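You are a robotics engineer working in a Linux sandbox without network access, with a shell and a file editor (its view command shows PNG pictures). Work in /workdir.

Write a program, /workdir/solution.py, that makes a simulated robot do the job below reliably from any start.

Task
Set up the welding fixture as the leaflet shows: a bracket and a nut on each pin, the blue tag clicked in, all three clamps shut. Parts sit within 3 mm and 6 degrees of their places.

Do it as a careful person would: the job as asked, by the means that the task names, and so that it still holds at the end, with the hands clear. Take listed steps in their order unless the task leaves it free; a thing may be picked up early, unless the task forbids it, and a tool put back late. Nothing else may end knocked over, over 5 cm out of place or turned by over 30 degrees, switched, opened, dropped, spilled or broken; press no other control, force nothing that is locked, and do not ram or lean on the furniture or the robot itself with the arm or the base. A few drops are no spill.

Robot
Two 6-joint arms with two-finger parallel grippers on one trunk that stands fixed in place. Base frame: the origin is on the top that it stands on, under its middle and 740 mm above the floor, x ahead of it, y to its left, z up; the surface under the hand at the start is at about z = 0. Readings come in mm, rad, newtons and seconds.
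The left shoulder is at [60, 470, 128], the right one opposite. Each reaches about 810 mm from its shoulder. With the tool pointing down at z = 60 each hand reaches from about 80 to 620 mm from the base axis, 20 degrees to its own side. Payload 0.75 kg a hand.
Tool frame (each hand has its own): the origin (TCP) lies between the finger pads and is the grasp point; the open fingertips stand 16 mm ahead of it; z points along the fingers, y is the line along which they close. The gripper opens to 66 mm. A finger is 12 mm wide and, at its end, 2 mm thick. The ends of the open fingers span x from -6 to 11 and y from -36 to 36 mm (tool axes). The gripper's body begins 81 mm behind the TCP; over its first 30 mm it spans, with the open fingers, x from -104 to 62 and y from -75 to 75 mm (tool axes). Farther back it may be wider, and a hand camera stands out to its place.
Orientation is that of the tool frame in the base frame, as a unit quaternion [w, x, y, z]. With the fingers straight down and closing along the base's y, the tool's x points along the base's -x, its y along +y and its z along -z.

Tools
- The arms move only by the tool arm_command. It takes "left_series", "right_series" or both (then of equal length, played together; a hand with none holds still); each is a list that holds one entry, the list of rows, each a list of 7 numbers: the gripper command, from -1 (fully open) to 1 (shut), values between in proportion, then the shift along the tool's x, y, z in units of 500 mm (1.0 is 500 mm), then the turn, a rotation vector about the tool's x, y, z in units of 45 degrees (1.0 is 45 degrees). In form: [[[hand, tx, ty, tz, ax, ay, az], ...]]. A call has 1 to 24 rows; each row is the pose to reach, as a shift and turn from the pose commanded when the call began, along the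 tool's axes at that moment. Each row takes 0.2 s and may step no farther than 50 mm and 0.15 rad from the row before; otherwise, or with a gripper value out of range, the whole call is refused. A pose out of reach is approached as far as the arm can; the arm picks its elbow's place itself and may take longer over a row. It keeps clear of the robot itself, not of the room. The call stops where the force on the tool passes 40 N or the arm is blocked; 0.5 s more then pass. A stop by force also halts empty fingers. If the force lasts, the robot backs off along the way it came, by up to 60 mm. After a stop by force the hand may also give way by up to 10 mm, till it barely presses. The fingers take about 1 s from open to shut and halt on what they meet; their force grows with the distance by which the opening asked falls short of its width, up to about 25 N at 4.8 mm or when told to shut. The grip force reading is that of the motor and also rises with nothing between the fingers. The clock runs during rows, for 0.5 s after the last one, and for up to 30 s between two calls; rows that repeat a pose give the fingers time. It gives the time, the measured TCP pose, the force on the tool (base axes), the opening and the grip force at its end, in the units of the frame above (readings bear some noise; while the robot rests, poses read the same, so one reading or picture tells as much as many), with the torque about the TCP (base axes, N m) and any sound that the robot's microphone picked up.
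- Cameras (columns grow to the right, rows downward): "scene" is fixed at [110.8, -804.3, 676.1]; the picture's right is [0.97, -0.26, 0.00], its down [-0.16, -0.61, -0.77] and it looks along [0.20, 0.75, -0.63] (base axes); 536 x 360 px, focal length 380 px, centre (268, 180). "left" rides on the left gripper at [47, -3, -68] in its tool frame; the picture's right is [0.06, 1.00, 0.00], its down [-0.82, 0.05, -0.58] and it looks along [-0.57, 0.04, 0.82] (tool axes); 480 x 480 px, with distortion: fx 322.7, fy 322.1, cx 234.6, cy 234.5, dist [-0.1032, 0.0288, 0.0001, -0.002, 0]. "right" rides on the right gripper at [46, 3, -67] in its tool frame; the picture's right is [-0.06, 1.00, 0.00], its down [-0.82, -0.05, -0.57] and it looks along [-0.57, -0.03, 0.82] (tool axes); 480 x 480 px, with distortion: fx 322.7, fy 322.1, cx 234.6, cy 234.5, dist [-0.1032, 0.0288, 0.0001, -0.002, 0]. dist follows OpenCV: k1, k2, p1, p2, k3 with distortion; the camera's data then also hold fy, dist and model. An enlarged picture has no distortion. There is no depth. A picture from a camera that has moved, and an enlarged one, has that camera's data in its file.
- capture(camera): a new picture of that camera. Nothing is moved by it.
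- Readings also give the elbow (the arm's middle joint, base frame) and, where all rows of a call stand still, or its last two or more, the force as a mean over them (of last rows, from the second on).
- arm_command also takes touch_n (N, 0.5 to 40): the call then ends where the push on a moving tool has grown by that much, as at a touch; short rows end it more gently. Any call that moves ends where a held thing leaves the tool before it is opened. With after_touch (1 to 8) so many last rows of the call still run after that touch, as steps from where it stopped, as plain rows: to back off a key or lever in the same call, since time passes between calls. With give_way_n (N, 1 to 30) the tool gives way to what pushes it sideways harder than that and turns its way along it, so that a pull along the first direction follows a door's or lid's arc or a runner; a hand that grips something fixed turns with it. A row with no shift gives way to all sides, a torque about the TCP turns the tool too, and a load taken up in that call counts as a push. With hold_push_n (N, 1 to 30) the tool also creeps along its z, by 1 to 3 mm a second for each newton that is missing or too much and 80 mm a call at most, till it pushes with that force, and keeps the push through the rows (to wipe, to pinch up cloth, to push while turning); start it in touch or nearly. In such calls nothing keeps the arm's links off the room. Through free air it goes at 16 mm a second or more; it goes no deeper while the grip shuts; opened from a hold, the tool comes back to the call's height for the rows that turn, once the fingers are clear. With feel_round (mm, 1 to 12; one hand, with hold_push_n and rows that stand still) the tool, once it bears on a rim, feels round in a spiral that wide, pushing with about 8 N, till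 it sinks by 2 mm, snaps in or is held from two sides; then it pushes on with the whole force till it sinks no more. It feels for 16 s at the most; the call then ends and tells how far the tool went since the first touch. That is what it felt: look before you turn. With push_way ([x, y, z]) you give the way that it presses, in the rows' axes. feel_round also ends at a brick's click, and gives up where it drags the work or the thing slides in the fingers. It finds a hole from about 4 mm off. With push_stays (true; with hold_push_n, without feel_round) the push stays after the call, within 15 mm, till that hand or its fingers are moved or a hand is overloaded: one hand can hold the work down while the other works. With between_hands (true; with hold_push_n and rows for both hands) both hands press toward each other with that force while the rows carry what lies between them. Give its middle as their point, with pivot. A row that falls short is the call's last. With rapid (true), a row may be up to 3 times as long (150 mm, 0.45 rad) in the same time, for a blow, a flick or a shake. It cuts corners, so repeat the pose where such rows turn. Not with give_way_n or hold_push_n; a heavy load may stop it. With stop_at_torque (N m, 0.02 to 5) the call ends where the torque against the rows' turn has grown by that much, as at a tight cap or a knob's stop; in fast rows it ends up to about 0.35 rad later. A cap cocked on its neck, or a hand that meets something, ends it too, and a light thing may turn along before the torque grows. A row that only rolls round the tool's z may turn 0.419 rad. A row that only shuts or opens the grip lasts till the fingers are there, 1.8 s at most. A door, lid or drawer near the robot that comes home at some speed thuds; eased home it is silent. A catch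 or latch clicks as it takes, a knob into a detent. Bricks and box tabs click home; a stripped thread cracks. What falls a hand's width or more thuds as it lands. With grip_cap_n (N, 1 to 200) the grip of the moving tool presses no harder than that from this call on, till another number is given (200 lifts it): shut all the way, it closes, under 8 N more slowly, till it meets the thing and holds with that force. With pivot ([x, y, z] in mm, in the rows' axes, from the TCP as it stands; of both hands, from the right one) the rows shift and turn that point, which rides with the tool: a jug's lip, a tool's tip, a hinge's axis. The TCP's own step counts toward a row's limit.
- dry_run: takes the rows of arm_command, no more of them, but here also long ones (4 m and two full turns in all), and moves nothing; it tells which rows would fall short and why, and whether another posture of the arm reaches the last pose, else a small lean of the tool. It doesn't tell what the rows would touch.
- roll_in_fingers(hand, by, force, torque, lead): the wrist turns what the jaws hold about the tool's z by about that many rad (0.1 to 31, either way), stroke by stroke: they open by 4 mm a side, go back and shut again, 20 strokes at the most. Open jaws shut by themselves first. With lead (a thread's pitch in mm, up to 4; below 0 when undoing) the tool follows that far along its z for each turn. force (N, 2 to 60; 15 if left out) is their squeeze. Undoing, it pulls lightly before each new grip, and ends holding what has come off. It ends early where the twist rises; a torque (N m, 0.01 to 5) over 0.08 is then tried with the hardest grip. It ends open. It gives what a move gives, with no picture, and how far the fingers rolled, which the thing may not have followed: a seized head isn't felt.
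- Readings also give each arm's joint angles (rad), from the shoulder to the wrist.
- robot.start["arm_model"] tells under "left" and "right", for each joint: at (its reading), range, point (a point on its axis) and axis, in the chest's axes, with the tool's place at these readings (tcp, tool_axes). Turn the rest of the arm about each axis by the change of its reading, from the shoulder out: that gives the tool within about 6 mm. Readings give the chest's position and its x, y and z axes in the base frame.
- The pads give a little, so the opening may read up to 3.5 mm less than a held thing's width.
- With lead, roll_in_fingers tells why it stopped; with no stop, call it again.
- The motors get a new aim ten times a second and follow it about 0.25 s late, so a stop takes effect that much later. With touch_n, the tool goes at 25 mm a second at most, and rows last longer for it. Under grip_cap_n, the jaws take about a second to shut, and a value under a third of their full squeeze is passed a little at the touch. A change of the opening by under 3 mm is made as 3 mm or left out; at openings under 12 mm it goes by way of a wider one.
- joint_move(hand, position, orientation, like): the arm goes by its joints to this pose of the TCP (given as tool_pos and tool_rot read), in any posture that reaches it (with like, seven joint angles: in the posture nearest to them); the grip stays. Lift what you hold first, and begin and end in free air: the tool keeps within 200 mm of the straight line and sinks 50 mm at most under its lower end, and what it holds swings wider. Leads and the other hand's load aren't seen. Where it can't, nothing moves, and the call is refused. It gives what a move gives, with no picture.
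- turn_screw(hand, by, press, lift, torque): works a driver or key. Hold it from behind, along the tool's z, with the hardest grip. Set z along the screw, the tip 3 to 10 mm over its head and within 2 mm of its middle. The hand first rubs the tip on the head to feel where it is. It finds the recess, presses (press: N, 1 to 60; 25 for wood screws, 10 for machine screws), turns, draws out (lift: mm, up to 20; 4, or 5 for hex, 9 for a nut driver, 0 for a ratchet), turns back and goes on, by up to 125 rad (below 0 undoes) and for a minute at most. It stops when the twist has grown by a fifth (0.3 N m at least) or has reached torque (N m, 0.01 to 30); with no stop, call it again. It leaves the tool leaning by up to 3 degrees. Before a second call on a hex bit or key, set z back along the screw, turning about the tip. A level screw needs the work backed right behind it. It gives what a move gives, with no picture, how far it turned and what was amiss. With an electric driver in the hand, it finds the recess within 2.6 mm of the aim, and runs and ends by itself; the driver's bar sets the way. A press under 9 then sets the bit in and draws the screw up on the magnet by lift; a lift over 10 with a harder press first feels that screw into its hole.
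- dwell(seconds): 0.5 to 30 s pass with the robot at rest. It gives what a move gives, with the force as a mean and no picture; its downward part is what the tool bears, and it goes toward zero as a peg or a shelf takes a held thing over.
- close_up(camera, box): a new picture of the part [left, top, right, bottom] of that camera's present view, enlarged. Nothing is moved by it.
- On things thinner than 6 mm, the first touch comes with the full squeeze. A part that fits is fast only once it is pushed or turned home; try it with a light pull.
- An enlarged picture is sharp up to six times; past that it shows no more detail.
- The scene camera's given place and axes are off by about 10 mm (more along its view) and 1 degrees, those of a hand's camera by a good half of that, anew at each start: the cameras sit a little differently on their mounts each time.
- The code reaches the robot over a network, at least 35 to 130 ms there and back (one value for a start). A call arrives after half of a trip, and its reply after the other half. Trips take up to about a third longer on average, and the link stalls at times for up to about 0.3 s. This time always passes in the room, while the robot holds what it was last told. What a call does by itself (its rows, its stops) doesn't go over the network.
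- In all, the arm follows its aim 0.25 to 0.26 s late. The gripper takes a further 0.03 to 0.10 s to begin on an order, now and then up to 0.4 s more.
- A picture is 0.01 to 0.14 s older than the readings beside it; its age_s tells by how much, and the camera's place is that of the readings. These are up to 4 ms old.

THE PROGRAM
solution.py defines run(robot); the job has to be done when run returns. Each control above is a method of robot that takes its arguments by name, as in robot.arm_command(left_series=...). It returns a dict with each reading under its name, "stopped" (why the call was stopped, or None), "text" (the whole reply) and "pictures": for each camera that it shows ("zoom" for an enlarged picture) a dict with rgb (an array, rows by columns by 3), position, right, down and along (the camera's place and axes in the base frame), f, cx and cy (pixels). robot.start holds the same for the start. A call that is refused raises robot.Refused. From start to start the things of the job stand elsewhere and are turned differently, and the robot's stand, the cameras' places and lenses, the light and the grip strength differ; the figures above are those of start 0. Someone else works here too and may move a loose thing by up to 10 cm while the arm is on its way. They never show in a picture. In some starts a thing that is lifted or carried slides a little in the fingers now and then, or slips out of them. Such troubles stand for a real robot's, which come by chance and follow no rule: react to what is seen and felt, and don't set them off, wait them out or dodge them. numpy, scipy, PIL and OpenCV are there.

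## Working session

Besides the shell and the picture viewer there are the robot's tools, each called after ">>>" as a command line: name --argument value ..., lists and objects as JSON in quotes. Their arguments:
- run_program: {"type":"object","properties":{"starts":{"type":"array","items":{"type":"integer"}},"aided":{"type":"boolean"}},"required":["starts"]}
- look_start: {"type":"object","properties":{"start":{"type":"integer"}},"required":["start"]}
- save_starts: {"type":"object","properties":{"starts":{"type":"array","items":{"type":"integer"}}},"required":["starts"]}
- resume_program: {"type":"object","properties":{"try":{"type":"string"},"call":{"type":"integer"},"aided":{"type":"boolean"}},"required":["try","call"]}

Start 0 reads:
time: 0.0
left_tool_pos: [287.9, 35.3, 241.1]
left_tool_rot: [-0.003, 0.001, 1.0, 0.006]
left_wrist_force: [-0.8, 0.2, 0.1]
left_ft_torque: [0.06, 0.05, -0.03]
left_gripper_width: 66.0
left_gripper_force: 0.2
left_joint angles: [1.089, 0.546, 0.0, 0.73, 0.0, 1.88, 1.086]
left_elbow: [155.9, 287.0, 353.0]
right_tool_pos: [275.8, -222.8, 305.3]
right_tool_rot: [-0.002, -0.001, 1.0, -0.002]
right_wrist_force: [-0.4, -0.5, -0.8]
right_ft_torque: [0.02, 0.02, 0.03]
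right_gripper_width: 66.0
right_gripper_force: 0.1
right_joint angles: [0.852, -0.072, 0.0, 1.395, 0.002, 1.824, 0.85]
right_elbow: [84.8, -441.0, 432.1]
chest position: [-0.1, 0.1, 127.9]
chest axes: [[1.0, 0.0004, 0.0], [-0.0004, 1.0, 0.0], [0.0, 0.0, 1.0]]
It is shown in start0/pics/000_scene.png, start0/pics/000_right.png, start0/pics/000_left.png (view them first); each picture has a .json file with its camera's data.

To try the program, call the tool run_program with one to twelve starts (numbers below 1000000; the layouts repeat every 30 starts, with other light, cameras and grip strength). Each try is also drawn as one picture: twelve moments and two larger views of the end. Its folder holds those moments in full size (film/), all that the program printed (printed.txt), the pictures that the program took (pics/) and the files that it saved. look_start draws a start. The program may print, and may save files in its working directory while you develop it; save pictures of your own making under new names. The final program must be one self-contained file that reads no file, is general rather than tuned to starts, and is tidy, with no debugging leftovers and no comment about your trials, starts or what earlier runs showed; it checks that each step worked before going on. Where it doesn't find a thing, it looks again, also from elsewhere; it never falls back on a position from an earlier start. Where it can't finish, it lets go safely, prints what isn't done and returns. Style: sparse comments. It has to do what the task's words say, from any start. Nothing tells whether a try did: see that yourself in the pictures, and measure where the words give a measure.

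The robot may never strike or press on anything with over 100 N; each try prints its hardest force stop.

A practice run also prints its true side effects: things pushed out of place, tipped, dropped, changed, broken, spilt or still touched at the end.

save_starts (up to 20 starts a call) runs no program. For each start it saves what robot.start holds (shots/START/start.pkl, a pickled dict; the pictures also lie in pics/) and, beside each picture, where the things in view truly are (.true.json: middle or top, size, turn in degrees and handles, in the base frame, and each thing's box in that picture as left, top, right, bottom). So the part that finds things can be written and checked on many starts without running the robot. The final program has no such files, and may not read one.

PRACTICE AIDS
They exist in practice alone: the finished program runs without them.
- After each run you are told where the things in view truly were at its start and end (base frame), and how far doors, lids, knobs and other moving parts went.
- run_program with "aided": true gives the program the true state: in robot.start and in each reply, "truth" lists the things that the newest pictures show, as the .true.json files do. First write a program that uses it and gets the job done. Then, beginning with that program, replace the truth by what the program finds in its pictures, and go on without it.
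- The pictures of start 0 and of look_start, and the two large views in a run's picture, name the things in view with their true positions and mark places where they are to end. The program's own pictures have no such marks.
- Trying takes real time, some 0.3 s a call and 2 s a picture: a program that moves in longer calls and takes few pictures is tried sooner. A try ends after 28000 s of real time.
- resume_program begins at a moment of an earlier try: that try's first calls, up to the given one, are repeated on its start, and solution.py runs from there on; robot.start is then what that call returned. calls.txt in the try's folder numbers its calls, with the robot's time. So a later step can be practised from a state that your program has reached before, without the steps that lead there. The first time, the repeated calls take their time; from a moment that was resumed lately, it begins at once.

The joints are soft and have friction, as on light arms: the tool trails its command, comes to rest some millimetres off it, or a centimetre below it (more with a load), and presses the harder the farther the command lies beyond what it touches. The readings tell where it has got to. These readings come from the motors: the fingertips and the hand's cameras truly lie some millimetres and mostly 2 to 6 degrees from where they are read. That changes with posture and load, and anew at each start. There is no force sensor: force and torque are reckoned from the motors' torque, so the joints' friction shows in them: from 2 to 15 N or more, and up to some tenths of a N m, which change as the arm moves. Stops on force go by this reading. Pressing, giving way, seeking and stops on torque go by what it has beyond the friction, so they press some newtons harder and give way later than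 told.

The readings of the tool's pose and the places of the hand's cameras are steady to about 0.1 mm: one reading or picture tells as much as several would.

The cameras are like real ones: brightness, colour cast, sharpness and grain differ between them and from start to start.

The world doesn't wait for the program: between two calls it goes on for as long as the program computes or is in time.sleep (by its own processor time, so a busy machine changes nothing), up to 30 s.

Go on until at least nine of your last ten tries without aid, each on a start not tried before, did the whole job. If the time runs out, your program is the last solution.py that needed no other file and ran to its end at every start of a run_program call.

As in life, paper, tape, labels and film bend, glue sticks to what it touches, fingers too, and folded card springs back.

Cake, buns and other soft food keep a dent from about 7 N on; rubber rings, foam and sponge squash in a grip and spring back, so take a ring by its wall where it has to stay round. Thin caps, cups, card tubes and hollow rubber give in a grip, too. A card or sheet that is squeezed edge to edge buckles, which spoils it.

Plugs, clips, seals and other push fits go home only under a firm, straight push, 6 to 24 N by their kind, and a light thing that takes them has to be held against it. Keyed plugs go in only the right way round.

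```bash
cd /workdir; ls -laR . | head -50; cat start0/pics/*.json; nproc; free -g; python3 -V; pip list 2>/dev/null
```

```text
.:
total 16
drwxr-xr-x  4 agent agent 4096 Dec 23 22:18 .
drwxr-xr-x 22 root  root  4096 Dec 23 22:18 ..
drwxr-xr-x  2 agent agent 4096 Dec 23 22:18 pics
drwxr-xr-x  3 agent agent 4096 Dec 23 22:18 start0

./pics:
total 8
drwxr-xr-x 2 agent agent 4096 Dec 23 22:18 .
drwxr-xr-x 4 agent agent 4096 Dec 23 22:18 ..

./start0:
total 12
drwxr-xr-x 3 agent agent 4096 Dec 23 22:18 .
drwxr-xr-x 4 agent agent 4096 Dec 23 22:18 ..
drwxr-xr-x 2 agent agent 4096 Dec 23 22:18 pics

./start0/pics:
total 928
drwxr-xr-x 2 agent agent   4096 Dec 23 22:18 .
drwxr-xr-x 3 agent agent   4096 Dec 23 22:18 ..
-rw-r--r-- 1 agent agent    271 Jan  1  1970 000_left.json
-rw-r--r-- 1 agent agent 349595 Jan  1  1970 000_left.png
-rw-r--r-- 1 agent agent    276 Jan  1  1970 000_right.json
-rw-r--r-- 1 agent agent 304668 Jan  1  1970 000_right.png
-rw-r--r-- 1 agent agent    194 Jan  1  1970 000_scene.json
-rw-r--r-- 1 agent agent 267196 Jan  1  1970 000_scene.png
{"position": [241.5, 31.4, 309.4], "right": [-0.0587, 0.9982, 0.0124], "down": [0.8198, 0.0412, 0.571], "along": [0.5696, 0.0436, -0.8209], "f": 322.7, "cx": 234.6, "cy": 234.5, "fy": 322.1, "dist": [-0.1032, 0.0288, 0.0001, -0.002, 0], "model": "radial", "age_s": 0.111}{"position": [229.7, -220.7, 372.1], "right": [0.0569, 0.9983, -0.0037], "down": [0.8194, -0.0446, 0.5716], "along": [0.5705, -0.0356, -0.8205], "f": 322.7, "cx": 234.6, "cy": 234.5, "fy": 322.1, "dist": [-0.1032, 0.0288, 0.0001, -0.002, 0], "model": "radial", "age_s": 0.101}{"position": [110.8, -804.3, 676.1], "right": [0.9667, -0.256, 0.0], "down": [-0.1622, -0.6124, -0.7737], "along": [0.1981, 0.748, -0.6335], "f": 379.9, "cx": 268.0, "cy": 180.0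, "age_s": 0.093}2
               total        used        free      shared  buff/cache   available
Mem:               3           0           3           0           0           3
Swap:              0           0           0
Python 3.13.15
```

View /workdir/start0/pics/000_scene.png

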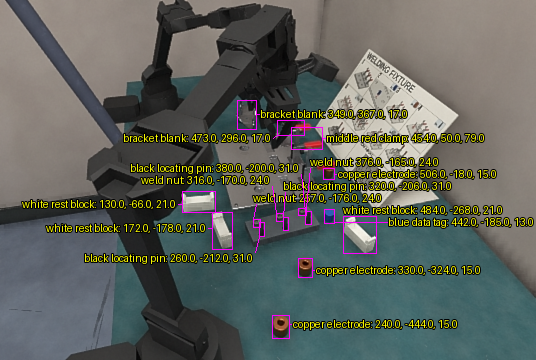

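View /workdir/start0/pics/000_right.png

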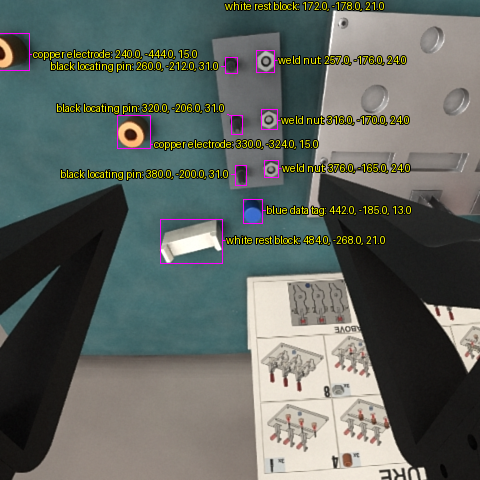

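View /workdir/start0/pics/000_left.png

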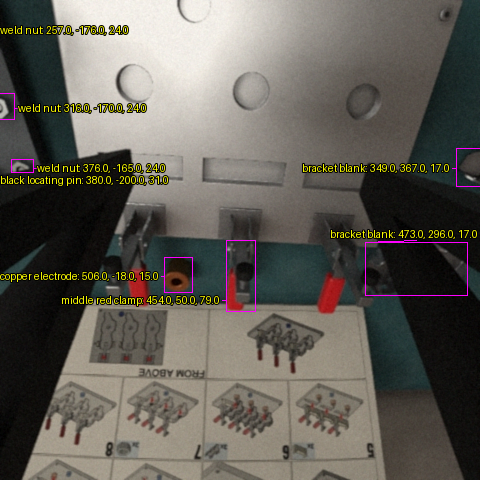

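>>> save_starts --starts '[0,1,2,3,4,5,6,7,8,9,10,11,12,13,14,15,16,17,18,19]'

```text
shots/0: start.pkl, pics/000_scene.true.json, pics/000_right.true.json, pics/000_left.true.json
shots/1: start.pkl, pics/000_scene.true.json, pics/000_right.true.json, pics/000_left.true.json
shots/2: start.pkl, pics/000_scene.true.json, pics/000_right.true.json, pics/000_left.true.json
shots/3: start.pkl, pics/000_scene.true.json, pics/000_right.true.json, pics/000_left.true.json
shots/4: start.pkl, pics/000_scene.true.json, pics/000_right.true.json, pics/000_left.true.json
shots/5: start.pkl, pics/000_scene.true.json, pics/000_right.true.json, pics/000_left.true.json
shots/6: start.pkl, pics/000_scene.true.json, pics/000_right.true.json, pics/000_left.true.json
shots/7: start.pkl, pics/000_scene.true.json, pics/000_right.true.json, pics/000_left.true.json
shots/8: start.pkl, pics/000_scene.true.json, pics/000_right.true.json, pics/000_left.true.json
shots/9: start.pkl, pics/000_scene.true.json, pics/000_right.true.json, pics/000_left.true.json
shots/10: start.pkl, pics/000_scene.true.json, pics/000_right.true.json, pics/000_left.true.json
shots/11: start.pkl, pics/000_scene.true.json, pics/000_right.true.json, pics/000_left.true.json
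shots/12: start.pkl, pics/000_scene.true.json, pics/000_right.true.json, pics/000_left.true.json
shots/13: start.pkl, pics/000_scene.true.json, pics/000_right.true.json, pics/000_left.true.json
shots/14: start.pkl, pics/000_scene.true.json, pics/000_right.true.json, pics/000_left.true.json
shots/15: start.pkl, pics/000_scene.true.json, pics/000_right.true.json, pics/000_left.true.json
shots/16: start.pkl, pics/000_scene.true.json, pics/000_right.true.json, pics/000_left.true.json
shots/17: start.pkl, pics/000_scene.true.json, pics/000_right.true.json, pics/000_left.true.json
shots/18: start.pkl, pics/000_scene.true.json, pics/000_right.true.json, pics/000_left.true.json
shots/19: start.pkl, pics/000_scene.true.json, pics/000_right.true.json, pics/000_left.true.json
```

```bash
cd /workdir; ls -R shots | head -40; python3 -c "
import numpy, scipy, cv2, PIL; print(numpy.__version__, scipy.__version__, cv2.__version__, PIL.__version__)
try:
  import matplotlib; print('mpl')
except Exception as e: print(e)
try:
  import torch; print('torch')
except Exception as e: print(e)
try:
  import sklearn; print('sk')
except Exception as e: print(e)
"; which gcc g++ cc
```

```text
shots:
0
1
10
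11
12
13
14
15
16
17
18
19
2
3
4
5
6
7
8
9

shots/0:
pics
start.pkl

shots/0/pics:
000_left.json
000_left.png
000_left.true.json
000_right.json
000_right.png
000_right.true.json
000_scene.json
000_scene.png
000_scene.true.json

shots/1:
pics
start.pkl
2.3.5 1.16.1 4.12.0 12.3.0
No module named 'matplotlib'
No module named 'torch'
No module named 'sklearn'which: no gcc in (/usr/local/sbin:/usr/local/bin:/usr/sbin:/usr/bin:/sbin:/bin)
which: no g++ in (/usr/local/sbin:/usr/local/bin:/usr/sbin:/usr/bin:/sbin:/bin)
which: no cc in (/usr/local/sbin:/usr/local/bin:/usr/sbin:/usr/bin:/sbin:/bin)
```

>>> save_starts --starts '[20,21,22,23,24,25,26,27,28,29]'

```text
shots/20: start.pkl, pics/000_scene.true.json, pics/000_right.true.json, pics/000_left.true.json
shots/21: start.pkl, pics/000_scene.true.json, pics/000_right.true.json, pics/000_left.true.json
shots/22: start.pkl, pics/000_scene.true.json, pics/000_right.true.json, pics/000_left.true.json
shots/23: start.pkl, pics/000_scene.true.json, pics/000_right.true.json, pics/000_left.true.json
shots/24: start.pkl, pics/000_scene.true.json, pics/000_right.true.json, pics/000_left.true.json
shots/25: start.pkl, pics/000_scene.true.json, pics/000_right.true.json, pics/000_left.true.json
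shots/26: start.pkl, pics/000_scene.true.json, pics/000_right.true.json, pics/000_left.true.json
shots/27: start.pkl, pics/000_scene.true.json, pics/000_right.true.json, pics/000_left.true.json
shots/28: start.pkl, pics/000_scene.true.json, pics/000_right.true.json, pics/000_left.true.json
shots/29: start.pkl, pics/000_scene.true.json, pics/000_right.true.json, pics/000_left.true.json
```

```bash
cd /workdir; for c in scene left right; do cat shots/0/pics/000_$c.true.json; echo; echo; done; python3 -c "
import pickle
s=pickle.load(open('shots/0/start.pkl','rb'))
for k,v in s.items():
    if k=='pictures':
        for c,p in v.items(): print(c,{a:(b if a!='rgb' else b.shape) for a,b in p.items()})
    else: print(k,':',v)
"
```

```text
{"time_s": 0.0, "things": [{"name": "copper electrode", "centre": [330.0, -324.0, 15.0], "size": [30.0, 30.0, 30.0], "yaw": 168.0, "tilt": 0, "foot_top_z": [0.0, 30.0], "box": [298, 258, 312, 277]}, {"name": "black locating pin", "centre": [260.0, -212.0, 31.0], "size": [12.0, 12.0, 53.0], "yaw": -85.0, "tilt": 0, "foot_top_z": [4.0, 57.0], "box": [259, 222, 264, 236]}, {"name": "white rest block", "centre": [130.0, -66.0, 21.0], "size": [79.0, 24.0, 42.0], "yaw": 174.0, "tilt": 0, "foot_top_z": [0.0, 42.0], "box": [182, 191, 215, 212]}, {"name": "weld nut", "centre": [257.0, -176.0, 24.0], "size": [17.0, 20.0, 8.0], "yaw": -85.0, "tilt": 0, "foot_top_z": [20.0, 28.0], "box": [253, 219, 260, 227]}, {"name": "copper electrode", "centre": [506.0, -18.0, 15.0], "size": [30.0, 30.0, 30.0], "yaw": -39.0, "tilt": 0, "foot_top_z": [0.0, 30.0], "box": [323, 168, 334, 179]}, {"name": "black locating pin", "centre": [320.0, -206.0, 31.0], "size": [12.0, 12.0, 53.0], "yaw": -85.0, "tilt": 0, "foot_top_z": [4.0, 57.0], "box": [283, 217, 288, 230]}, {"name":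 "white rest block", "centre": [172.0, -178.0, 21.0], "size": [79.0, 24.0, 42.0], "yaw": -83.0, "tilt": 0, "foot_top_z": [0.0, 42.0], "box": [212, 212, 232, 249]}, {"name": "bracket blank", "centre": [349.0, 367.0, 17.0], "size": [165.0, 66.0, 34.0], "yaw": -105.0, "tilt": 0, "foot_top_z": [0.0, 35.0], "box": [237, 100, 256, 129]}, {"name": "weld nut", "centre": [316.0, -170.0, 24.0], "size": [17.0, 20.0, 8.0], "yaw": -85.0, "tilt": 0, "foot_top_z": [20.0, 28.0], "box": [276, 213, 283, 221]}, {"name": "copper electrode", "centre": [240.0, -444.0, 15.0], "size": [30.0, 30.0, 30.0], "yaw": -102.0, "tilt": 0, "foot_top_z": [0.0, 30.0], "box": [272, 315, 289, 338]}, {"name": "black locating pin", "centre": [380.0, -200.0, 31.0], "size": [12.0, 12.0, 53.0], "yaw": -85.0, "tilt": 0, "foot_top_z": [4.0, 57.0], "box": [305, 211, 311, 224]}, {"name": "white rest block", "centre": [484.0, -268.0, 21.0], "size": [79.0, 24.0, 42.0], "yaw": 106.0, "tilt": 0, "foot_top_z": [0.0, 42.0], "box": [343, 216, 376, 253]}, {"name": "bracket blank", "centre": [473.0, 296.0, 17.0], "size": [165.0, 66.0, 34.0], "yaw": 103.0, "tilt": 0, "foot_top_z": [0.0, 35.0], "box": [277, 120, 304, 135]}, {"name": "weld nut", "centre": [376.0, -165.0, 24.0], "size": [17.0, 20.0, 8.0], "yaw": -85.0, "tilt": 0, "foot_top_z": [20.0, 28.0], "box": [298, 208, 306, 215]}, {"name": "blue data tag", "centre": [442.0, -185.0, 13.0], "size": [24.0, 24.0, 25.0], "yaw": 43.0, "tilt": 0, "foot_top_z": [0.0, 25.0], "box": [324, 209, 334, 223]}, {"name": "middle red clamp", "centre": [454.0, 50.0, 79.0], "handles": [[482.0, 50.0, 66.0]], "moves": "turns", "axis": [0.0, 1.0, 0.0], "pivot": [427.0, 50.0, 66.0], "now": 90.0, "shut_open": [0.0, 90.0], "box": [291, 127, 322, 149]}]}

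{"time_s": 0.0, "things": [{"name": "copper electrode", "centre": [330.0, -324.0, 15.0], "size": [30.0, 30.0, 30.0], "yaw": 168.0, "tilt": 0, "foot_top_z": [0.0, 30.0]}, {"name": "black locating pin", "centre": [260.0, -212.0, 31.0], "size": [12.0, 12.0, 53.0], "yaw": -85.0, "tilt": 0, "foot_top_z": [4.0, 57.0]}, {"name": "white rest block", "centre": [130.0, -66.0, 21.0], "size": [79.0, 24.0, 42.0], "yaw": 174.0, "tilt": 0, "foot_top_z": [0.0, 42.0]}, {"name": "weld nut", "centre": [257.0, -176.0, 24.0], "size": [17.0, 20.0, 8.0], "yaw": -85.0, "tilt": 0, "foot_top_z": [20.0, 28.0], "box": [-19, 23, -13, 40]}, {"name": "copper electrode", "centre": [506.0, -18.0, 15.0], "size": [30.0, 30.0, 30.0], "yaw": -39.0, "tilt": 0, "foot_top_z": [0.0, 30.0], "box": [164, 257, 192, 292]}, {"name": "black locating pin", "centre": [320.0, -206.0, 31.0], "size": [12.0, 12.0, 53.0], "yaw": -85.0, "tilt": 0, "foot_top_z": [4.0, 57.0]}, {"name": "white rest block", "centre": [172.0, -178.0, 21.0], "size": [79.0, 24.0, 42.0], "yaw": -83.0, "tilt": 0, "foot_top_z": [0.0, 42.0]}, {"name": "bracket blank", "centre": [349.0, 367.0, 17.0], "size": [165.0, 66.0, 34.0], "yaw": -105.0, "tilt": 0, "foot_top_z": [0.0, 35.0], "box": [456, 148, 490, 186]}, {"name": "weld nut", "centre": [316.0, -170.0, 24.0], "size": [17.0, 20.0, 8.0], "yaw": -85.0, "tilt": 0, "foot_top_z": [20.0, 28.0], "box": [-15, 93, 14, 119]}, {"name": "copper electrode", "centre": [240.0, -444.0, 15.0], "size": [30.0, 30.0, 30.0], "yaw": -102.0, "tilt": 0, "foot_top_z": [0.0, 30.0]}, {"name": "black locating pin", "centre": [380.0, -200.0, 31.0], "size": [12.0, 12.0, 53.0], "yaw": -85.0, "tilt": 0, "foot_top_z": [4.0, 57.0], "box": [-24, 163, -1, 180]}, {"name": "white rest block", "centre": [484.0, -268.0, 21.0], "size": [79.0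, 24.0, 42.0], "yaw": 106.0, "tilt": 0, "foot_top_z": [0.0, 42.0]}, {"name": "bracket blank", "centre": [473.0, 296.0, 17.0], "size": [165.0, 66.0, 34.0], "yaw": 103.0, "tilt": 0, "foot_top_z": [0.0, 35.0], "box": [365, 242, 467, 295]}, {"name": "weld nut", "centre": [376.0, -165.0, 24.0], "size": [17.0, 20.0, 8.0], "yaw": -85.0, "tilt": 0, "foot_top_z": [20.0, 28.0], "box": [11, 159, 33, 172]}, {"name": "blue data tag", "centre": [442.0, -185.0, 13.0], "size": [24.0, 24.0, 25.0], "yaw": 43.0, "tilt": 0, "foot_top_z": [0.0, 25.0]}, {"name": "middle red clamp", "centre": [454.0, 50.0, 79.0], "handles": [[482.0, 50.0, 66.0]], "moves": "turns", "axis": [0.0, 1.0, 0.0], "pivot": [427.0, 50.0, 66.0], "now": 90.0, "shut_open": [0.0, 90.0], "box": [226, 240, 255, 311]}]}

{"time_s": 0.0, "things": [{"name": "copper electrode", "centre": [330.0, -324.0, 15.0], "size": [30.0, 30.0, 30.0], "yaw": 168.0, "tilt": 0, "foot_top_z": [0.0, 30.0], "box": [117, 115, 150, 148]}, {"name": "black locating pin", "centre": [260.0, -212.0, 31.0], "size": [12.0, 12.0, 53.0], "yaw": -85.0, "tilt": 0, "foot_top_z": [4.0, 57.0], "box": [225, 57, 237, 73]}, {"name": "white rest block", "centre": [130.0, -66.0, 21.0], "size": [79.0, 24.0, 42.0], "yaw": 174.0, "tilt": 0, "foot_top_z": [0.0, 42.0]}, {"name": "weld nut", "centre": [257.0, -176.0, 24.0], "size": [17.0, 20.0, 8.0], "yaw": -85.0, "tilt": 0, "foot_top_z": [20.0, 28.0], "box": [256, 50, 274, 72]}, {"name": "copper electrode", "centre": [506.0, -18.0, 15.0], "size": [30.0, 30.0, 30.0], "yaw": -39.0, "tilt": 0, "foot_top_z": [0.0, 30.0]}, {"name": "black locating pin", "centre": [320.0, -206.0, 31.0], "size": [12.0, 12.0, 53.0], "yaw": -85.0, "tilt": 0, "foot_top_z": [4.0, 57.0], "box": [231, 115, 242, 134]}, {"name": "white rest block", "centre":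 [172.0, -178.0, 21.0], "size": [79.0, 24.0, 42.0], "yaw": -83.0, "tilt": 0, "foot_top_z": [0.0, 42.0], "box": [225, -22, 274, -14]}, {"name": "bracket blank", "centre": [349.0, 367.0, 17.0], "size": [165.0, 66.0, 34.0], "yaw": -105.0, "tilt": 0, "foot_top_z": [0.0, 35.0]}, {"name": "weld nut", "centre": [316.0, -170.0, 24.0], "size": [17.0, 20.0, 8.0], "yaw": -85.0, "tilt": 0, "foot_top_z": [20.0, 28.0], "box": [261, 109, 277, 129]}, {"name": "copper electrode", "centre": [240.0, -444.0, 15.0], "size": [30.0, 30.0, 30.0], "yaw": -102.0, "tilt": 0, "foot_top_z": [0.0, 30.0], "box": [-18, 33, 29, 70]}, {"name": "black locating pin", "centre": [380.0, -200.0, 31.0], "size": [12.0, 12.0, 53.0], "yaw": -85.0, "tilt": 0, "foot_top_z": [4.0, 57.0], "box": [235, 165, 246, 185]}, {"name": "white rest block", "centre": [484.0, -268.0, 21.0], "size": [79.0, 24.0, 42.0], "yaw": 106.0, "tilt": 0, "foot_top_z": [0.0, 42.0], "box": [160, 219, 222, 263]}, {"name": "bracket blank", "centre": [473.0, 296.0, 17.0], "size": [165.0, 66.0, 34.0], "yaw": 103.0, "tilt": 0, "foot_top_z": [0.0, 35.0]}, {"name": "weld nut", "centre": [376.0, -165.0, 24.0], "size": [17.0, 20.0, 8.0], "yaw": -85.0, "tilt": 0, "foot_top_z": [20.0, 28.0], "box": [264, 160, 278, 177]}, {"name": "blue data tag", "centre": [442.0, -185.0, 13.0], "size": [24.0, 24.0, 25.0], "yaw": 43.0, "tilt": 0, "foot_top_z": [0.0, 25.0], "box": [243, 199, 262, 223]}, {"name": "middle red clamp", "centre": [454.0, 50.0, 79.0], "handles": [[482.0, 50.0, 66.0]], "moves": "turns", "axis": [0.0, 1.0, 0.0], "pivot": [427.0, 50.0, 66.0], "now": 90.0, "shut_open": [0.0, 90.0]}]}

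stopped : None
text : time: 0.0
left_tool_pos: [287.9, 35.3, 241.1]
left_tool_rot: [-0.003, 0.001, 1.0, 0.006]
left_wrist_force: [-0.8, 0.2, 0.1]
left_ft_torque: [0.06, 0.05, -0.03]
left_gripper_width: 66.0
left_gripper_force: 0.2
left_joint angles: [1.089, 0.546, 0.0, 0.73, 0.0, 1.88, 1.086]
left_elbow: [155.9, 287.0, 353.0]
right_tool_pos: [275.8, -222.8, 305.3]
right_tool_rot: [-0.002, -0.001, 1.0, -0.002]
right_wrist_force: [-0.4, -0.5, -0.8]
right_ft_torque: [0.02, 0.02, 0.03]
right_gripper_width: 66.0
right_gripper_force: 0.1
right_joint angles: [0.852, -0.072, 0.0, 1.395, 0.002, 1.824, 0.85]
right_elbow: [84.8, -441.0, 432.1]
chest position: [-0.1, 0.1, 127.9]
chest axes: [[1.0, 0.0004, 0.0], [-0.0004, 1.0, 0.0], [0.0, 0.0, 1.0]]
time : 0.0
left_tool_pos : [287.9, 35.3, 241.1]
left_tool_rot : [-0.003, 0.001, 1.0, 0.006]
left_wrist_force : [-0.8, 0.2, 0.1]
left_ft_torque : [0.06, 0.05, -0.03]
left_gripper_width : 66.0
left_gripper_force : 0.2
left_joint angles : [1.089, 0.546, 0.0, 0.73, 0.0, 1.88, 1.086]
left_elbow : [155.9, 287.0, 353.0]
right_tool_pos : [275.8, -222.8, 305.3]
right_tool_rot : [-0.002, -0.001, 1.0, -0.002]
right_wrist_force : [-0.4, -0.5, -0.8]
right_ft_torque : [0.02, 0.02, 0.03]
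right_gripper_width : 66.0
right_gripper_force : 0.1
right_joint angles : [0.852, -0.072, 0.0, 1.395, 0.002, 1.824, 0.85]
right_elbow : [84.8, -441.0, 432.1]
chest position : [-0.1, 0.1, 127.9]
chest axes : [[1.0, 0.0004, 0.0], [-0.0004, 1.0, 0.0], [0.0, 0.0, 1.0]]
scene {'position': array([ 110.8, -804.3,  676.1]), 'right': array([ 0.9667, -0.256 ,  0.    ]), 'down': array([-0.1622, -0.6124, -0.7737]), 'along': array([ 0.1981,  0.748 , -0.6335]), 'f': 379.9, 'cx': 268.0, 'cy': 180.0, 'age_s': 0.093, 'rgb': (360, 536, 3)}
right {'position': array([ 229.7, -220.7,  372.1]), 'right': array([ 0.0569,  0.9983, -0.0037]), 'down': array([ 0.8194, -0.0446,  0.5716]), 'along': array([ 0.5705, -0.0356, -0.8205]), 'f': 322.7, 'cx': 234.6, 'cy': 234.5, 'fy': 322.1, 'dist': array([-1.032e-01,  2.880e-02,  1.000e-04, -2.000e-03,  0.000e+00]), 'model': 'radial', 'age_s': 0.101, 'rgb': (480, 480, 3)}
left {'position': array([241.5,  31.4, 309.4]), 'right': array([-0.0587,  0.9982,  0.0124]), 'down': array([0.8198, 0.0412, 0.571 ]), 'along': array([ 0.5696,  0.0436, -0.8209]), 'f': 322.7, 'cx': 234.6, 'cy': 234.5, 'fy': 322.1, 'dist': array([-1.032e-01,  2.880e-02,  1.000e-04, -2.000e-03,  0.000e+00]), 'model': 'radial', 'age_s': 0.111, 'rgb': (480, 480, 3)}
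arm_model : {'left': {'at': [1.08839, 0.54594, 0.0, 0.73025, -0.0007, 1.8792, 1.08577], 'range': [[-3.05433, 3.05433], [-1.81514, 1.22173], [0.0, 0.0], [0.03491, 3.10669], [-3.05433, 3.05433], [-1.8326, 2.19911], [-3.05433, 3.05433]], 'point': [[60.0, 470.0, -48.0], [60.0, 470.0, 0.0], [60.0, 470.0, 0.0], [155.9, 286.9, 225.5], [244.7, 117.4, 283.6], [289.1, 32.6, 312.6], [288.5, 33.9, 207.9]], 'axis': [[0.0, 0.0, -1.0], [0.8858, 0.464, 0.0], [0.0, 0.0, 0.0], [0.8858, 0.464, 0.0], [-0.444, 0.8477, -0.2903], [0.8858, 0.4642, 0.0007], [0.0058, -0.0126, 0.9999]], 'slides': [False, False, False, False, False, False, False], 'tcp': [288.0, 35.1, 112.9], 'tool_axes': [[-1.0, 0.0015, 0.0051], [0.0016, 0.9999, 0.0126], [-0.005, 0.0126, -0.9999]]}, 'right': {'at': [0.85242, -0.07103, 0.0, 1.39504, 0.00157, 1.823, 0.84998], 'range': [[-3.05433, 3.05433], [-1.81514, 1.22173], [0.0, 0.0], [0.03491, 3.10669], [-3.05433, 3.05433], [-1.8326, 2.19911], [-3.05433, 3.05433]], 'point': [[60.0, -470.0, -48.0], [60.0, -470.0, 0.0], [60.0, -470.0, 0.0], [85.1, -441.3, 303.5], [212.7, -295.3, 352.4], [276.5, -222.3, 376.8], [276.0, -222.7, 272.1]], 'axis': [[0.0, 0.0, 1.0], [-0.7528, 0.6582, 0.0], [0.0, 0.0, 0.0], [-0.7528, 0.6582, 0.0], [0.6383, 0.73, 0.2443], [-0.7531, 0.6579, 0.0016], [-0.0048, -0.0031, -1.0]], 'slides': [False, False, False, False, False, False, False], 'tcp': [275.7, -222.9, 177.1], 'tool_axes': [[-1.0, -0.0019, 0.004], [-0.0019, 1.0, -0.0031], [-0.004, -0.0031, -1.0]]}}
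```

```bash
cd /workdir; mkdir -p v; python3 -c "
import cv2,numpy as np
for c in ['scene','left','right']:
  for g in range(2):
    ims=[cv2.imread(f'shots/{i}/pics/000_{c}.png') for i in range(g*9,g*9+9)]
    m=np.vstack([np.hstack(ims[r*3:r*3+3]) for r in range(3)])
    cv2.imwrite(f'v/m_{c}{g}.png',m)
"
```

```text
(no output)
```

View /workdir/v/m_scene0.png

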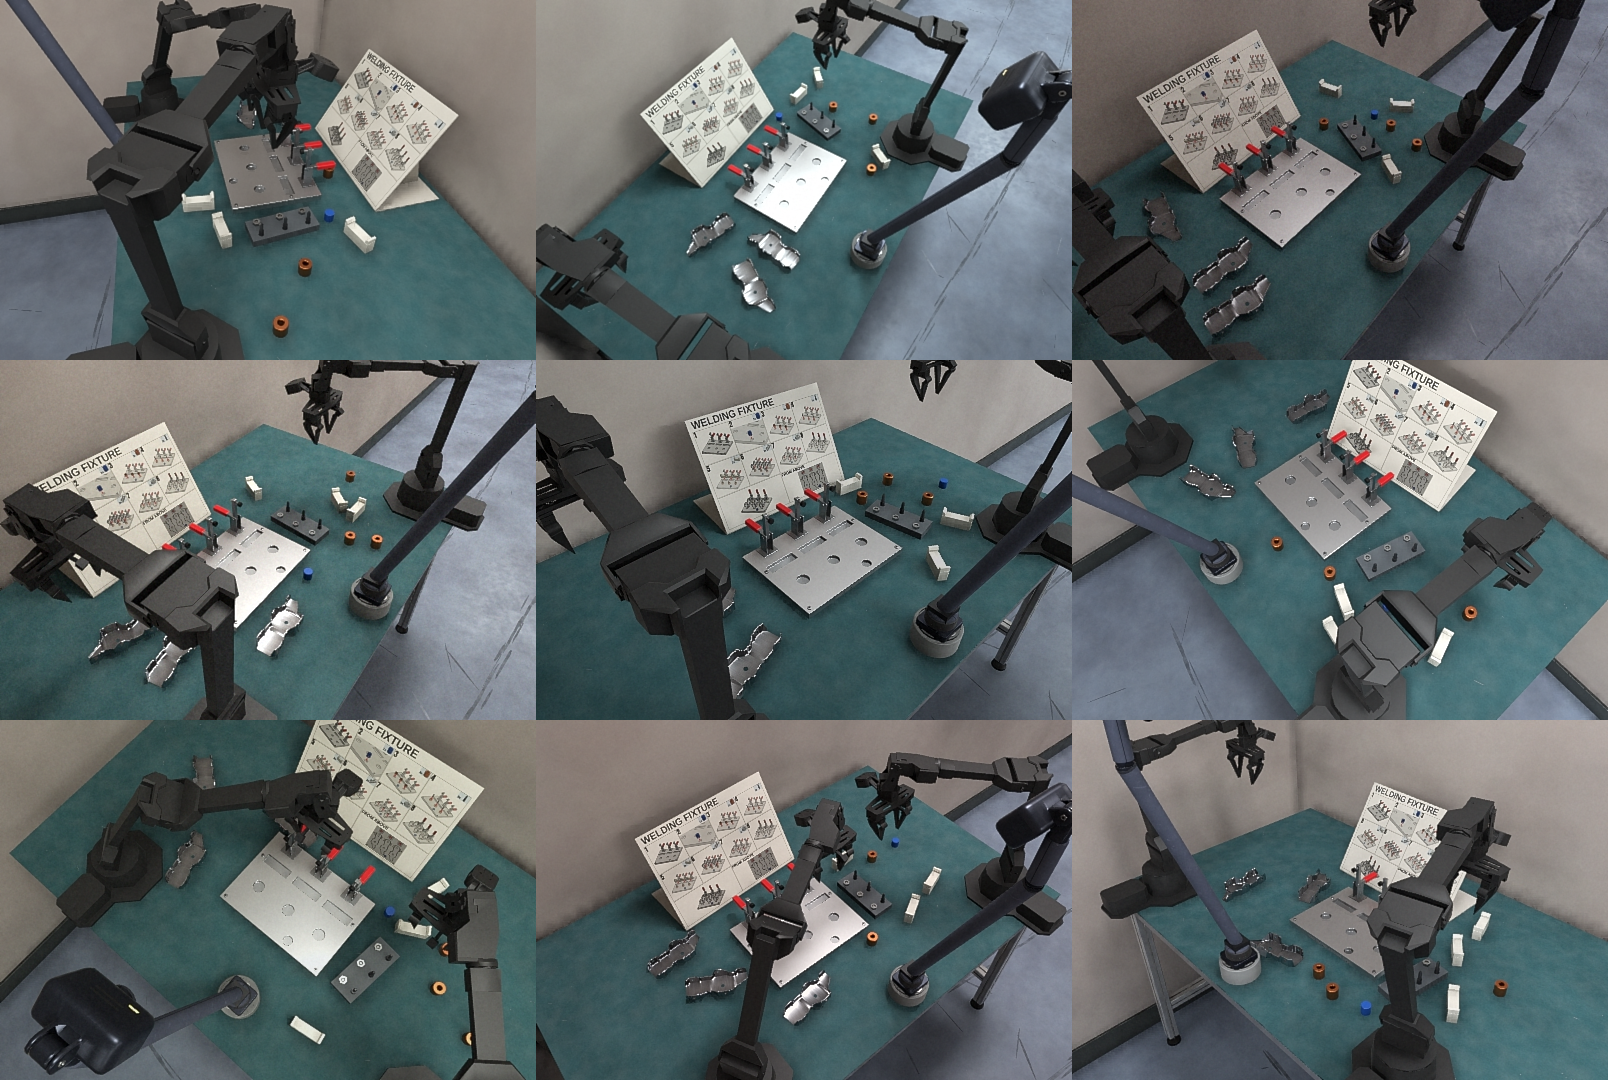

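View /workdir/v/m_left0.png

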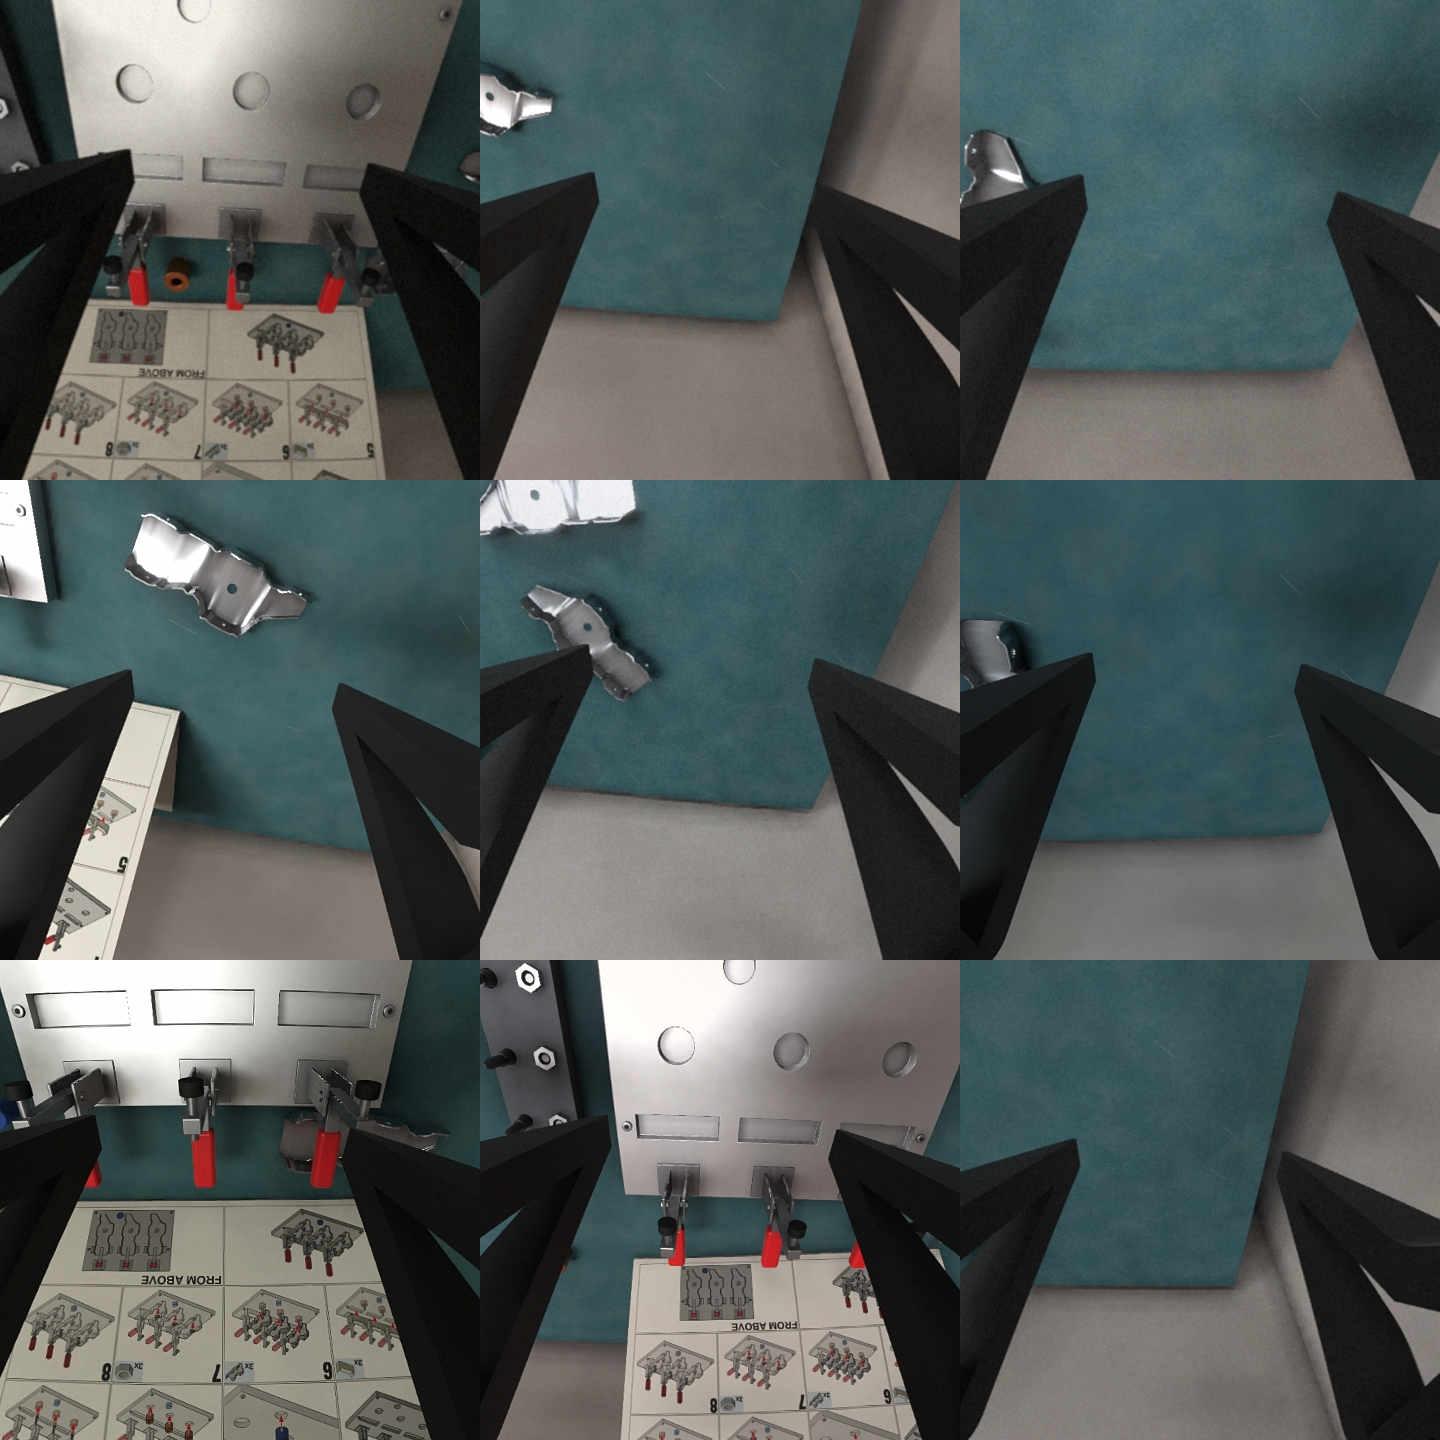

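```bash
cd /workdir; python3 -c "
import json,pickle,numpy as np
for i in range(30):
    th={}
    for c in ['scene','left','right']:
        for t in json.load(open(f'shots/{i}/pics/000_{c}.true.json'))['things']:
            th[(t['name'],tuple(t['centre']))]=t
    s=pickle.load(open(f'shots/{i}/start.pkl','rb'))
    print('==',i,'L',s['left_tool_pos'],'R',s['right_tool_pos'],'cam',s['pictures']['scene']['position'], s['pictures']['scene']['f'])
    by={}
    for (n,c),t in th.items(): by.setdefault(n,[]).append(t)
    for n in sorted(by):
        if 'nut' in n: continue
        print('   ',n[:14],[ (int(t['centre'][0]),int(t['centre'][1]),int(t.get('yaw',np.degrees(np.arctan2(-t.get('axis',[0,1])[0],t.get('axis',[0,1])[1]))))) for t in by[n]])
" > v/layouts.txt; head -100 v/layouts.txt
cat > solution.py <<'E'
import numpy as np
from PIL import Image
def run(robot):
    r=robot.close_up(camera='scene',box=[100,30,250,190])
    print(r['text'])
    print({k:(v if k!='rgb' else v.shape) for k,v in r['pictures']['zoom'].items()})
    r=robot.close_up(camera='scene',box=[100,30,180,110])
    r=robot.close_up(camera='scene',box=[160,30,240,110])
    r=robot.close_up(camera='scene',box=[120,90,200,170])
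    r=robot.close_up(camera='scene',box=[170,80,250,160])
    r=robot.close_up(camera='scene',box=[190,110,310,230])
    r=robot.close_up(camera='scene',box=[240,60,360,180])
    r=robot.close_up(camera='scene',box=[150,200,270,320])
E
```

```text
== 0 L [287.9, 35.3, 241.1] R [275.8, -222.8, 305.3] cam [ 110.8 -804.3  676.1] 379.9
    black locating [(260, -212, -85), (320, -206, -85), (380, -200, -85)]
    blue data tag [(442, -185, 43)]
    bracket blank [(349, 367, -105), (473, 296, 103)]
    copper electro [(330, -324, 168), (506, -18, -39), (240, -444, -102)]
    middle red cla [(454, 50, 0)]
    white rest blo [(130, -66, 174), (172, -178, -83), (484, -268, 106)]
== 1 L [396.8, 470.7, 291.6] R [363.6, -380.0, 296.1] cam [ -66.2  475.8 1037.6] 369.0
    black locating [(324, -368, -106), (382, -385, -106), (439, -401, -106)]
    blue data tag [(524, -309, -138)]
    bracket blank [(242, 133, -8), (224, 264, 152), (433, 204, 70)]
    copper electro [(376, -459, 162), (121, -268, -176), (219, -482, 7)]
    white rest blo [(507, -566, 132), (118, -331, 146), (523, -446, 86)]
== 2 L [395.8, 469.9, 204.2] R [261.6, -327.0, 363.0] cam [-243.2  479.1  867.6] 404.5
    black locating [(249, -272, -114), (304, -296, -114), (359, -320, -114)]
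    blue data tag [(342, -404, -59)]
    bracket blank [(174, 325, -101), (276, 279, -94), (522, 298, 160)]
    copper electro [(153, -367, -147), (266, -391, 103), (437, -257, 67)]
    white rest blo [(542, -411, 10), (295, -495, 36), (153, -229, -30)]
== 3 L [396.2, 470.5, 238.9] R [321.1, -267.6, 243.7] cam [-170.7  665.   813.3] 409.7
    black locating [(236, -151, -95), (296, -156, -95), (356, -161, -95)]
    blue data tag [(169, 17, 168)]
    bracket blank [(131, 185, -86), (280, 382, -78), (410, 427, 69)]
    copper electro [(293, -446, -43), (77, -199, -126), (146, -167, -171)]
    white rest blo [(255, -299, -41), (512, -191, 151), (189, -289, 89)]
== 4 L [396.8, 470.2, 295.2] R [379.2, -416.7, 299.7] cam [-223.4  596.8  754.3] 439.8
    black locating [(243, -284, -79), (302, -272, -79), (361, -261, -79)]
    blue data tag [(315, -494, -30)]
    bracket blank [(205, 322, 107), (362, 307, -80), (506, 347, -136)]
    copper electro [(426, -249, 136), (440, -382, -118), (297, -387, -120)]
    white rest blo [(118, -176, -34), (495, -267, 81), (184, -360, -155)]
== 5 L [396.4, 470.1, 204.7] R [395.7, -470.4, 205.1] cam [ -50.  -546.3  982.2] 413.4
    black locating [(288, -268, -102), (346, -280, -102), (405, -292, -102)]
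    bracket blank [(102, 247, -72), (273, 303, 64), (525, 294, -3)]
    copper electro [(386, -501, 102), (144, -44, -9), (196, -200, 66)]
    white rest blo [(271, -512, 20), (105, -332, 81), (173, -283, -111)]
== 6 L [348.0, 67.4, 240.6] R [339.4, -244.5, 243.2] cam [ -22.8 -167.7 1133.5] 458.6
    black locating [(248, -209, -98), (307, -217, -98)]
    blue data tag [(407, -150, 83)]
    bracket blank [(185, 345, 12), (388, 481, -135), (444, 205, 84)]
    copper electro [(417, -314, -112), (277, -473, -159), (324, -351, 28)]
    middle red cla [(404, 50, 0)]
    white rest blo [(517, -199, -20), (47, -173, -82), (405, -220, 117)]
== 7 L [288.9, 30.5, 240.6] R [302.5, -184.2, 243.6] cam [-331.   603.  1153.2] 494.5
    black locating [(245, -148, -90), (305, -148, -90), (365, -148, -90)]
    blue data tag [(401, -362, 37)]
    bracket blank [(325, 385, -117), (136, 214, -83), (475, 419, -84)]
    copper electro [(401, -255, -88), (168, -32, -150), (556, -162, 3)]
    white rest blo [(171, -195, -62), (207, -321, -71), (452, -174, -81)]
== 8 L [396.1, 469.4, 273.4] R [298.9, -409.3, 277.2] cam [-489.  -831.4  885. ] 494.5
    black locating [(209, -343, -98), (269, -351, -98), (328, -360, -98)]
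    blue data tag [(123, -312, 32)]
    bracket blank [(225, 308, -176), (390, 141, 21), (107, 1, 101)]
    copper electro [(396, -497, 94), (104, -222, -36), (128, -150, 177)]
    white rest blo [(269, -447, -147), (566, -338, 15), (434, -348, 36)]
== 9 L [287.2, 44.3, 265.9] R [303.2, -183.7, 243.4] cam [  30.9  240.  1095.8] 326.6
    black locating [(287, -145, -91), (347, -146, -91), (407, -147, -91)]
    bracket blank [(57, 264, -111), (316, 402, -73), (554, 337, -15)]
    copper electro [(126, 28, 87), (403, -214, -153), (237, -352, -84)]
    white rest blo [(71, -122, 52), (490, -264, -16), (313, -279, 76)]
== 10 L [346.3, 76.3, 240.8] R [320.1, -269.6, 295.6] cam [ -86.3 -376.6 1467.8] 494.5
    black locating [(249, -243, -103), (307, -256, -103), (366, -269, -103)]
    blue data tag [(497, 45, 21)]
    bracket blank [(167, 311, -107), (289, 296, -98), (491, 349, 135)]
    copper electro [(87, -75, -171), (524, -201, 155), (372, -377, -92)]
    white rest blo [(95, -250, 11), (359, -511, 49), (555, -304, 108)]
== 11 L [288.6, 29.3, 241.2] R [318.7, -271.7, 272.5] cam [-264.5  730.8  859. ] 487.7
    black locating [(245, -148, -90), (305, -148, -90), (365, -148, -90)]
    blue data tag [(186, -173, 109)]
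    bracket blank [(62, 256, -152), (319, 371, -84), (483, 513, -90)]
    copper electro [(425, -364, -54), (243, -303, 108), (496, -124, 17)]
    white rest blo [(353, -353, -50), (288, -221, 102), (469, -268, -8)]
== 12 L [349.6, 61.4, 240.7] R [307.1, -284.7, 317.3] cam [-249.7 -463.5  956.8] 400.0
    black locating [(283, -245, -88), (343, -243, -88), (403, -242, -88)]
    blue data tag [(157, 16, -68)]
    bracket blank [(60, 276, 157), (208, 363, -94), (360, 406, 71)]
    copper electro [(93, -170, -56), (133, -69, -134), (257, -308, 33)]
    white rest blo [(461, -148, -17), (141, -294, 23), (613, -322, 11)]
== 13 L [288.2, 35.9, 279.2] R [356.2, -219.2, 243.1] cam [-280.2 -488.2  816.5] 461.9
    black locating [(251, -143, -88), (311, -140, -88), (371, -138, -88)]
    blue data tag [(292, -216, -38)]
    bracket blank [(90, 230, 41), (265, 405, -66), (475, 423, 111)]
    copper electro [(190, -55, -102), (345, -297, -41), (253, -351, 173)]
    white rest blo [(458, -180, -9), (432, -301, 12), (147, -173, 137)]
== 14 L [289.1, 25.4, 240.3] R [365.8, -365.3, 282.5] cam [-109.2 -475.7  916.6] 432.5
    black locating [(307, -245, -105), (365, -261, -105), (423, -276, -105)]
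    blue data tag [(624, -211, -51)]
    bracket blank [(181, 266, -48), (360, 301, -77), (486, 200, 88)]
    copper electro [(206, -283, 72), (505, -188, -15)]
    middle red cla [(454, 0, 0)]
    white rest blo [(507, -359, 91), (381, -360, -61), (108, -98, 76)]
== 15 L [288.5, 31.3, 241.5] R [407.3, -412.8, 244.1] cam [-238.2 -505.7  890.9] 431.1
    black locating [(243, -247, -83), (302, -240, -83), (362, -232, -83)]
    blue data tag [(493, -66, -129)]
    bracket blank [(90, 280, -139), (327, 290, -88), (480, 365, -173)]
    copper electro [(137, -191, 147), (435, -251, 12), (165, -359, 32)]
    white rest blo [(223, -422, -1), (585, -334, -2), (376, -360, -69)]
== 16 L [288.3, 35.5, 273.4] R [270.6, -229.0, 313.8] cam [-100.5  609.8  934.2] 345.8
    black locating [(186, -160, -91), (246, -161, -91), (306, -162, -91)]
    blue data tag [(418, -362, 84)]
```

>>> run_program --starts '[1]' --aided true

```text
start 1: the program ran to its end; ended at 1 s after 8 calls; force stops 0; side effects: none; picture: runs/003_start1/film.png
truly, at the start (base frame, mm): copper electrode middle [376.0, -459.0, 15.0], turned 162.0 degrees; black locating pin middle [324.0, -368.0, 31.0], turned -106.0 degrees; white rest block middle [507.0, -566.0, 21.0], turned 132.0 degrees; bracket blank middle [242.0, 133.0, 17.0], turned -8.0 degrees; weld nut middle [334.0, -333.0, 24.0], turned -106.0 degrees; copper electrode middle [121.0, -268.0, 15.0], turned -176.0 degrees; black locating pin middle [382.0, -385.0, 31.0], turned -106.0 degrees; white rest block middle [118.0, -331.0, 21.0], turned 146.0 degrees; bracket blank middle [224.0, 264.0, 17.0], turned 152.0 degrees; weld nut middle [392.0, -350.0, 24.0], turned -106.0 degrees; copper electrode middle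 [219.0, -482.0, 15.0], turned 7.0 degrees; black locating pin middle [439.0, -401.0, 31.0], turned -106.0 degrees; white rest block middle [523.0, -446.0, 21.0], turned 86.0 degrees; bracket blank middle [433.0, 204.0, 17.0], turned 70.0 degrees; weld nut middle [449.0, -367.0, 24.0], turned -106.0 degrees; blue data tag middle [524.0, -309.0, 13.0], turned -138.0 degrees
truly, at the end (base frame, mm): copper electrode middle [376.0, -459.0, 15.0], turned 162.0 degrees; black locating pin middle [324.0, -368.0, 31.0], turned -106.0 degrees; white rest block middle [507.0, -566.0, 21.0], turned 132.0 degrees; bracket blank middle [242.0, 133.0, 17.0], turned -8.0 degrees; weld nut middle [334.0, -333.0, 24.0], turned -106.0 degrees; copper electrode middle [121.0, -268.0, 15.0], turned -176.0 degrees; black locating pin middle [382.0, -385.0, 31.0], turned -106.0 degrees; white rest block middle [118.0, -331.0, 21.0], turned 146.0 degrees; bracket blank middle [224.0, 264.0, 17.0], turned 152.0 degrees; weld nut middle [392.0, -350.0, 24.0], turned -106.0 degrees; copper electrode middle [219.0, -482.0, 15.0], turned 7.0 degrees; black locating pin middle [439.0, -401.0, 31.0], turned -106.0 degrees; white rest block middle [523.0, -446.0, 21.0], turned 86.0 degrees; bracket blank middle [433.0, 204.0, 17.0], turned 70.0 degrees; weld nut middle [449.0, -367.0, 24.0], turned -106.0 degrees; blue data tag middle [524.0, -309.0, 13.0], turned -138.0 degrees
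2.25 times; it has an f, cx and cy of its own
{'position': array([ -66.2,  475.8, 1037.6]), 'right': array([-0.8541, -0.5201,  0.    ]), 'down': array([-0.429 ,  0.7044, -0.5656]), 'along': array([ 0.2942, -0.483 , -0.8247]), 'f': 830.3, 'cx': 477.2, 'cy': 337.5, 'age_s': 0.048, 'rgb': (360, 536, 3)}
```

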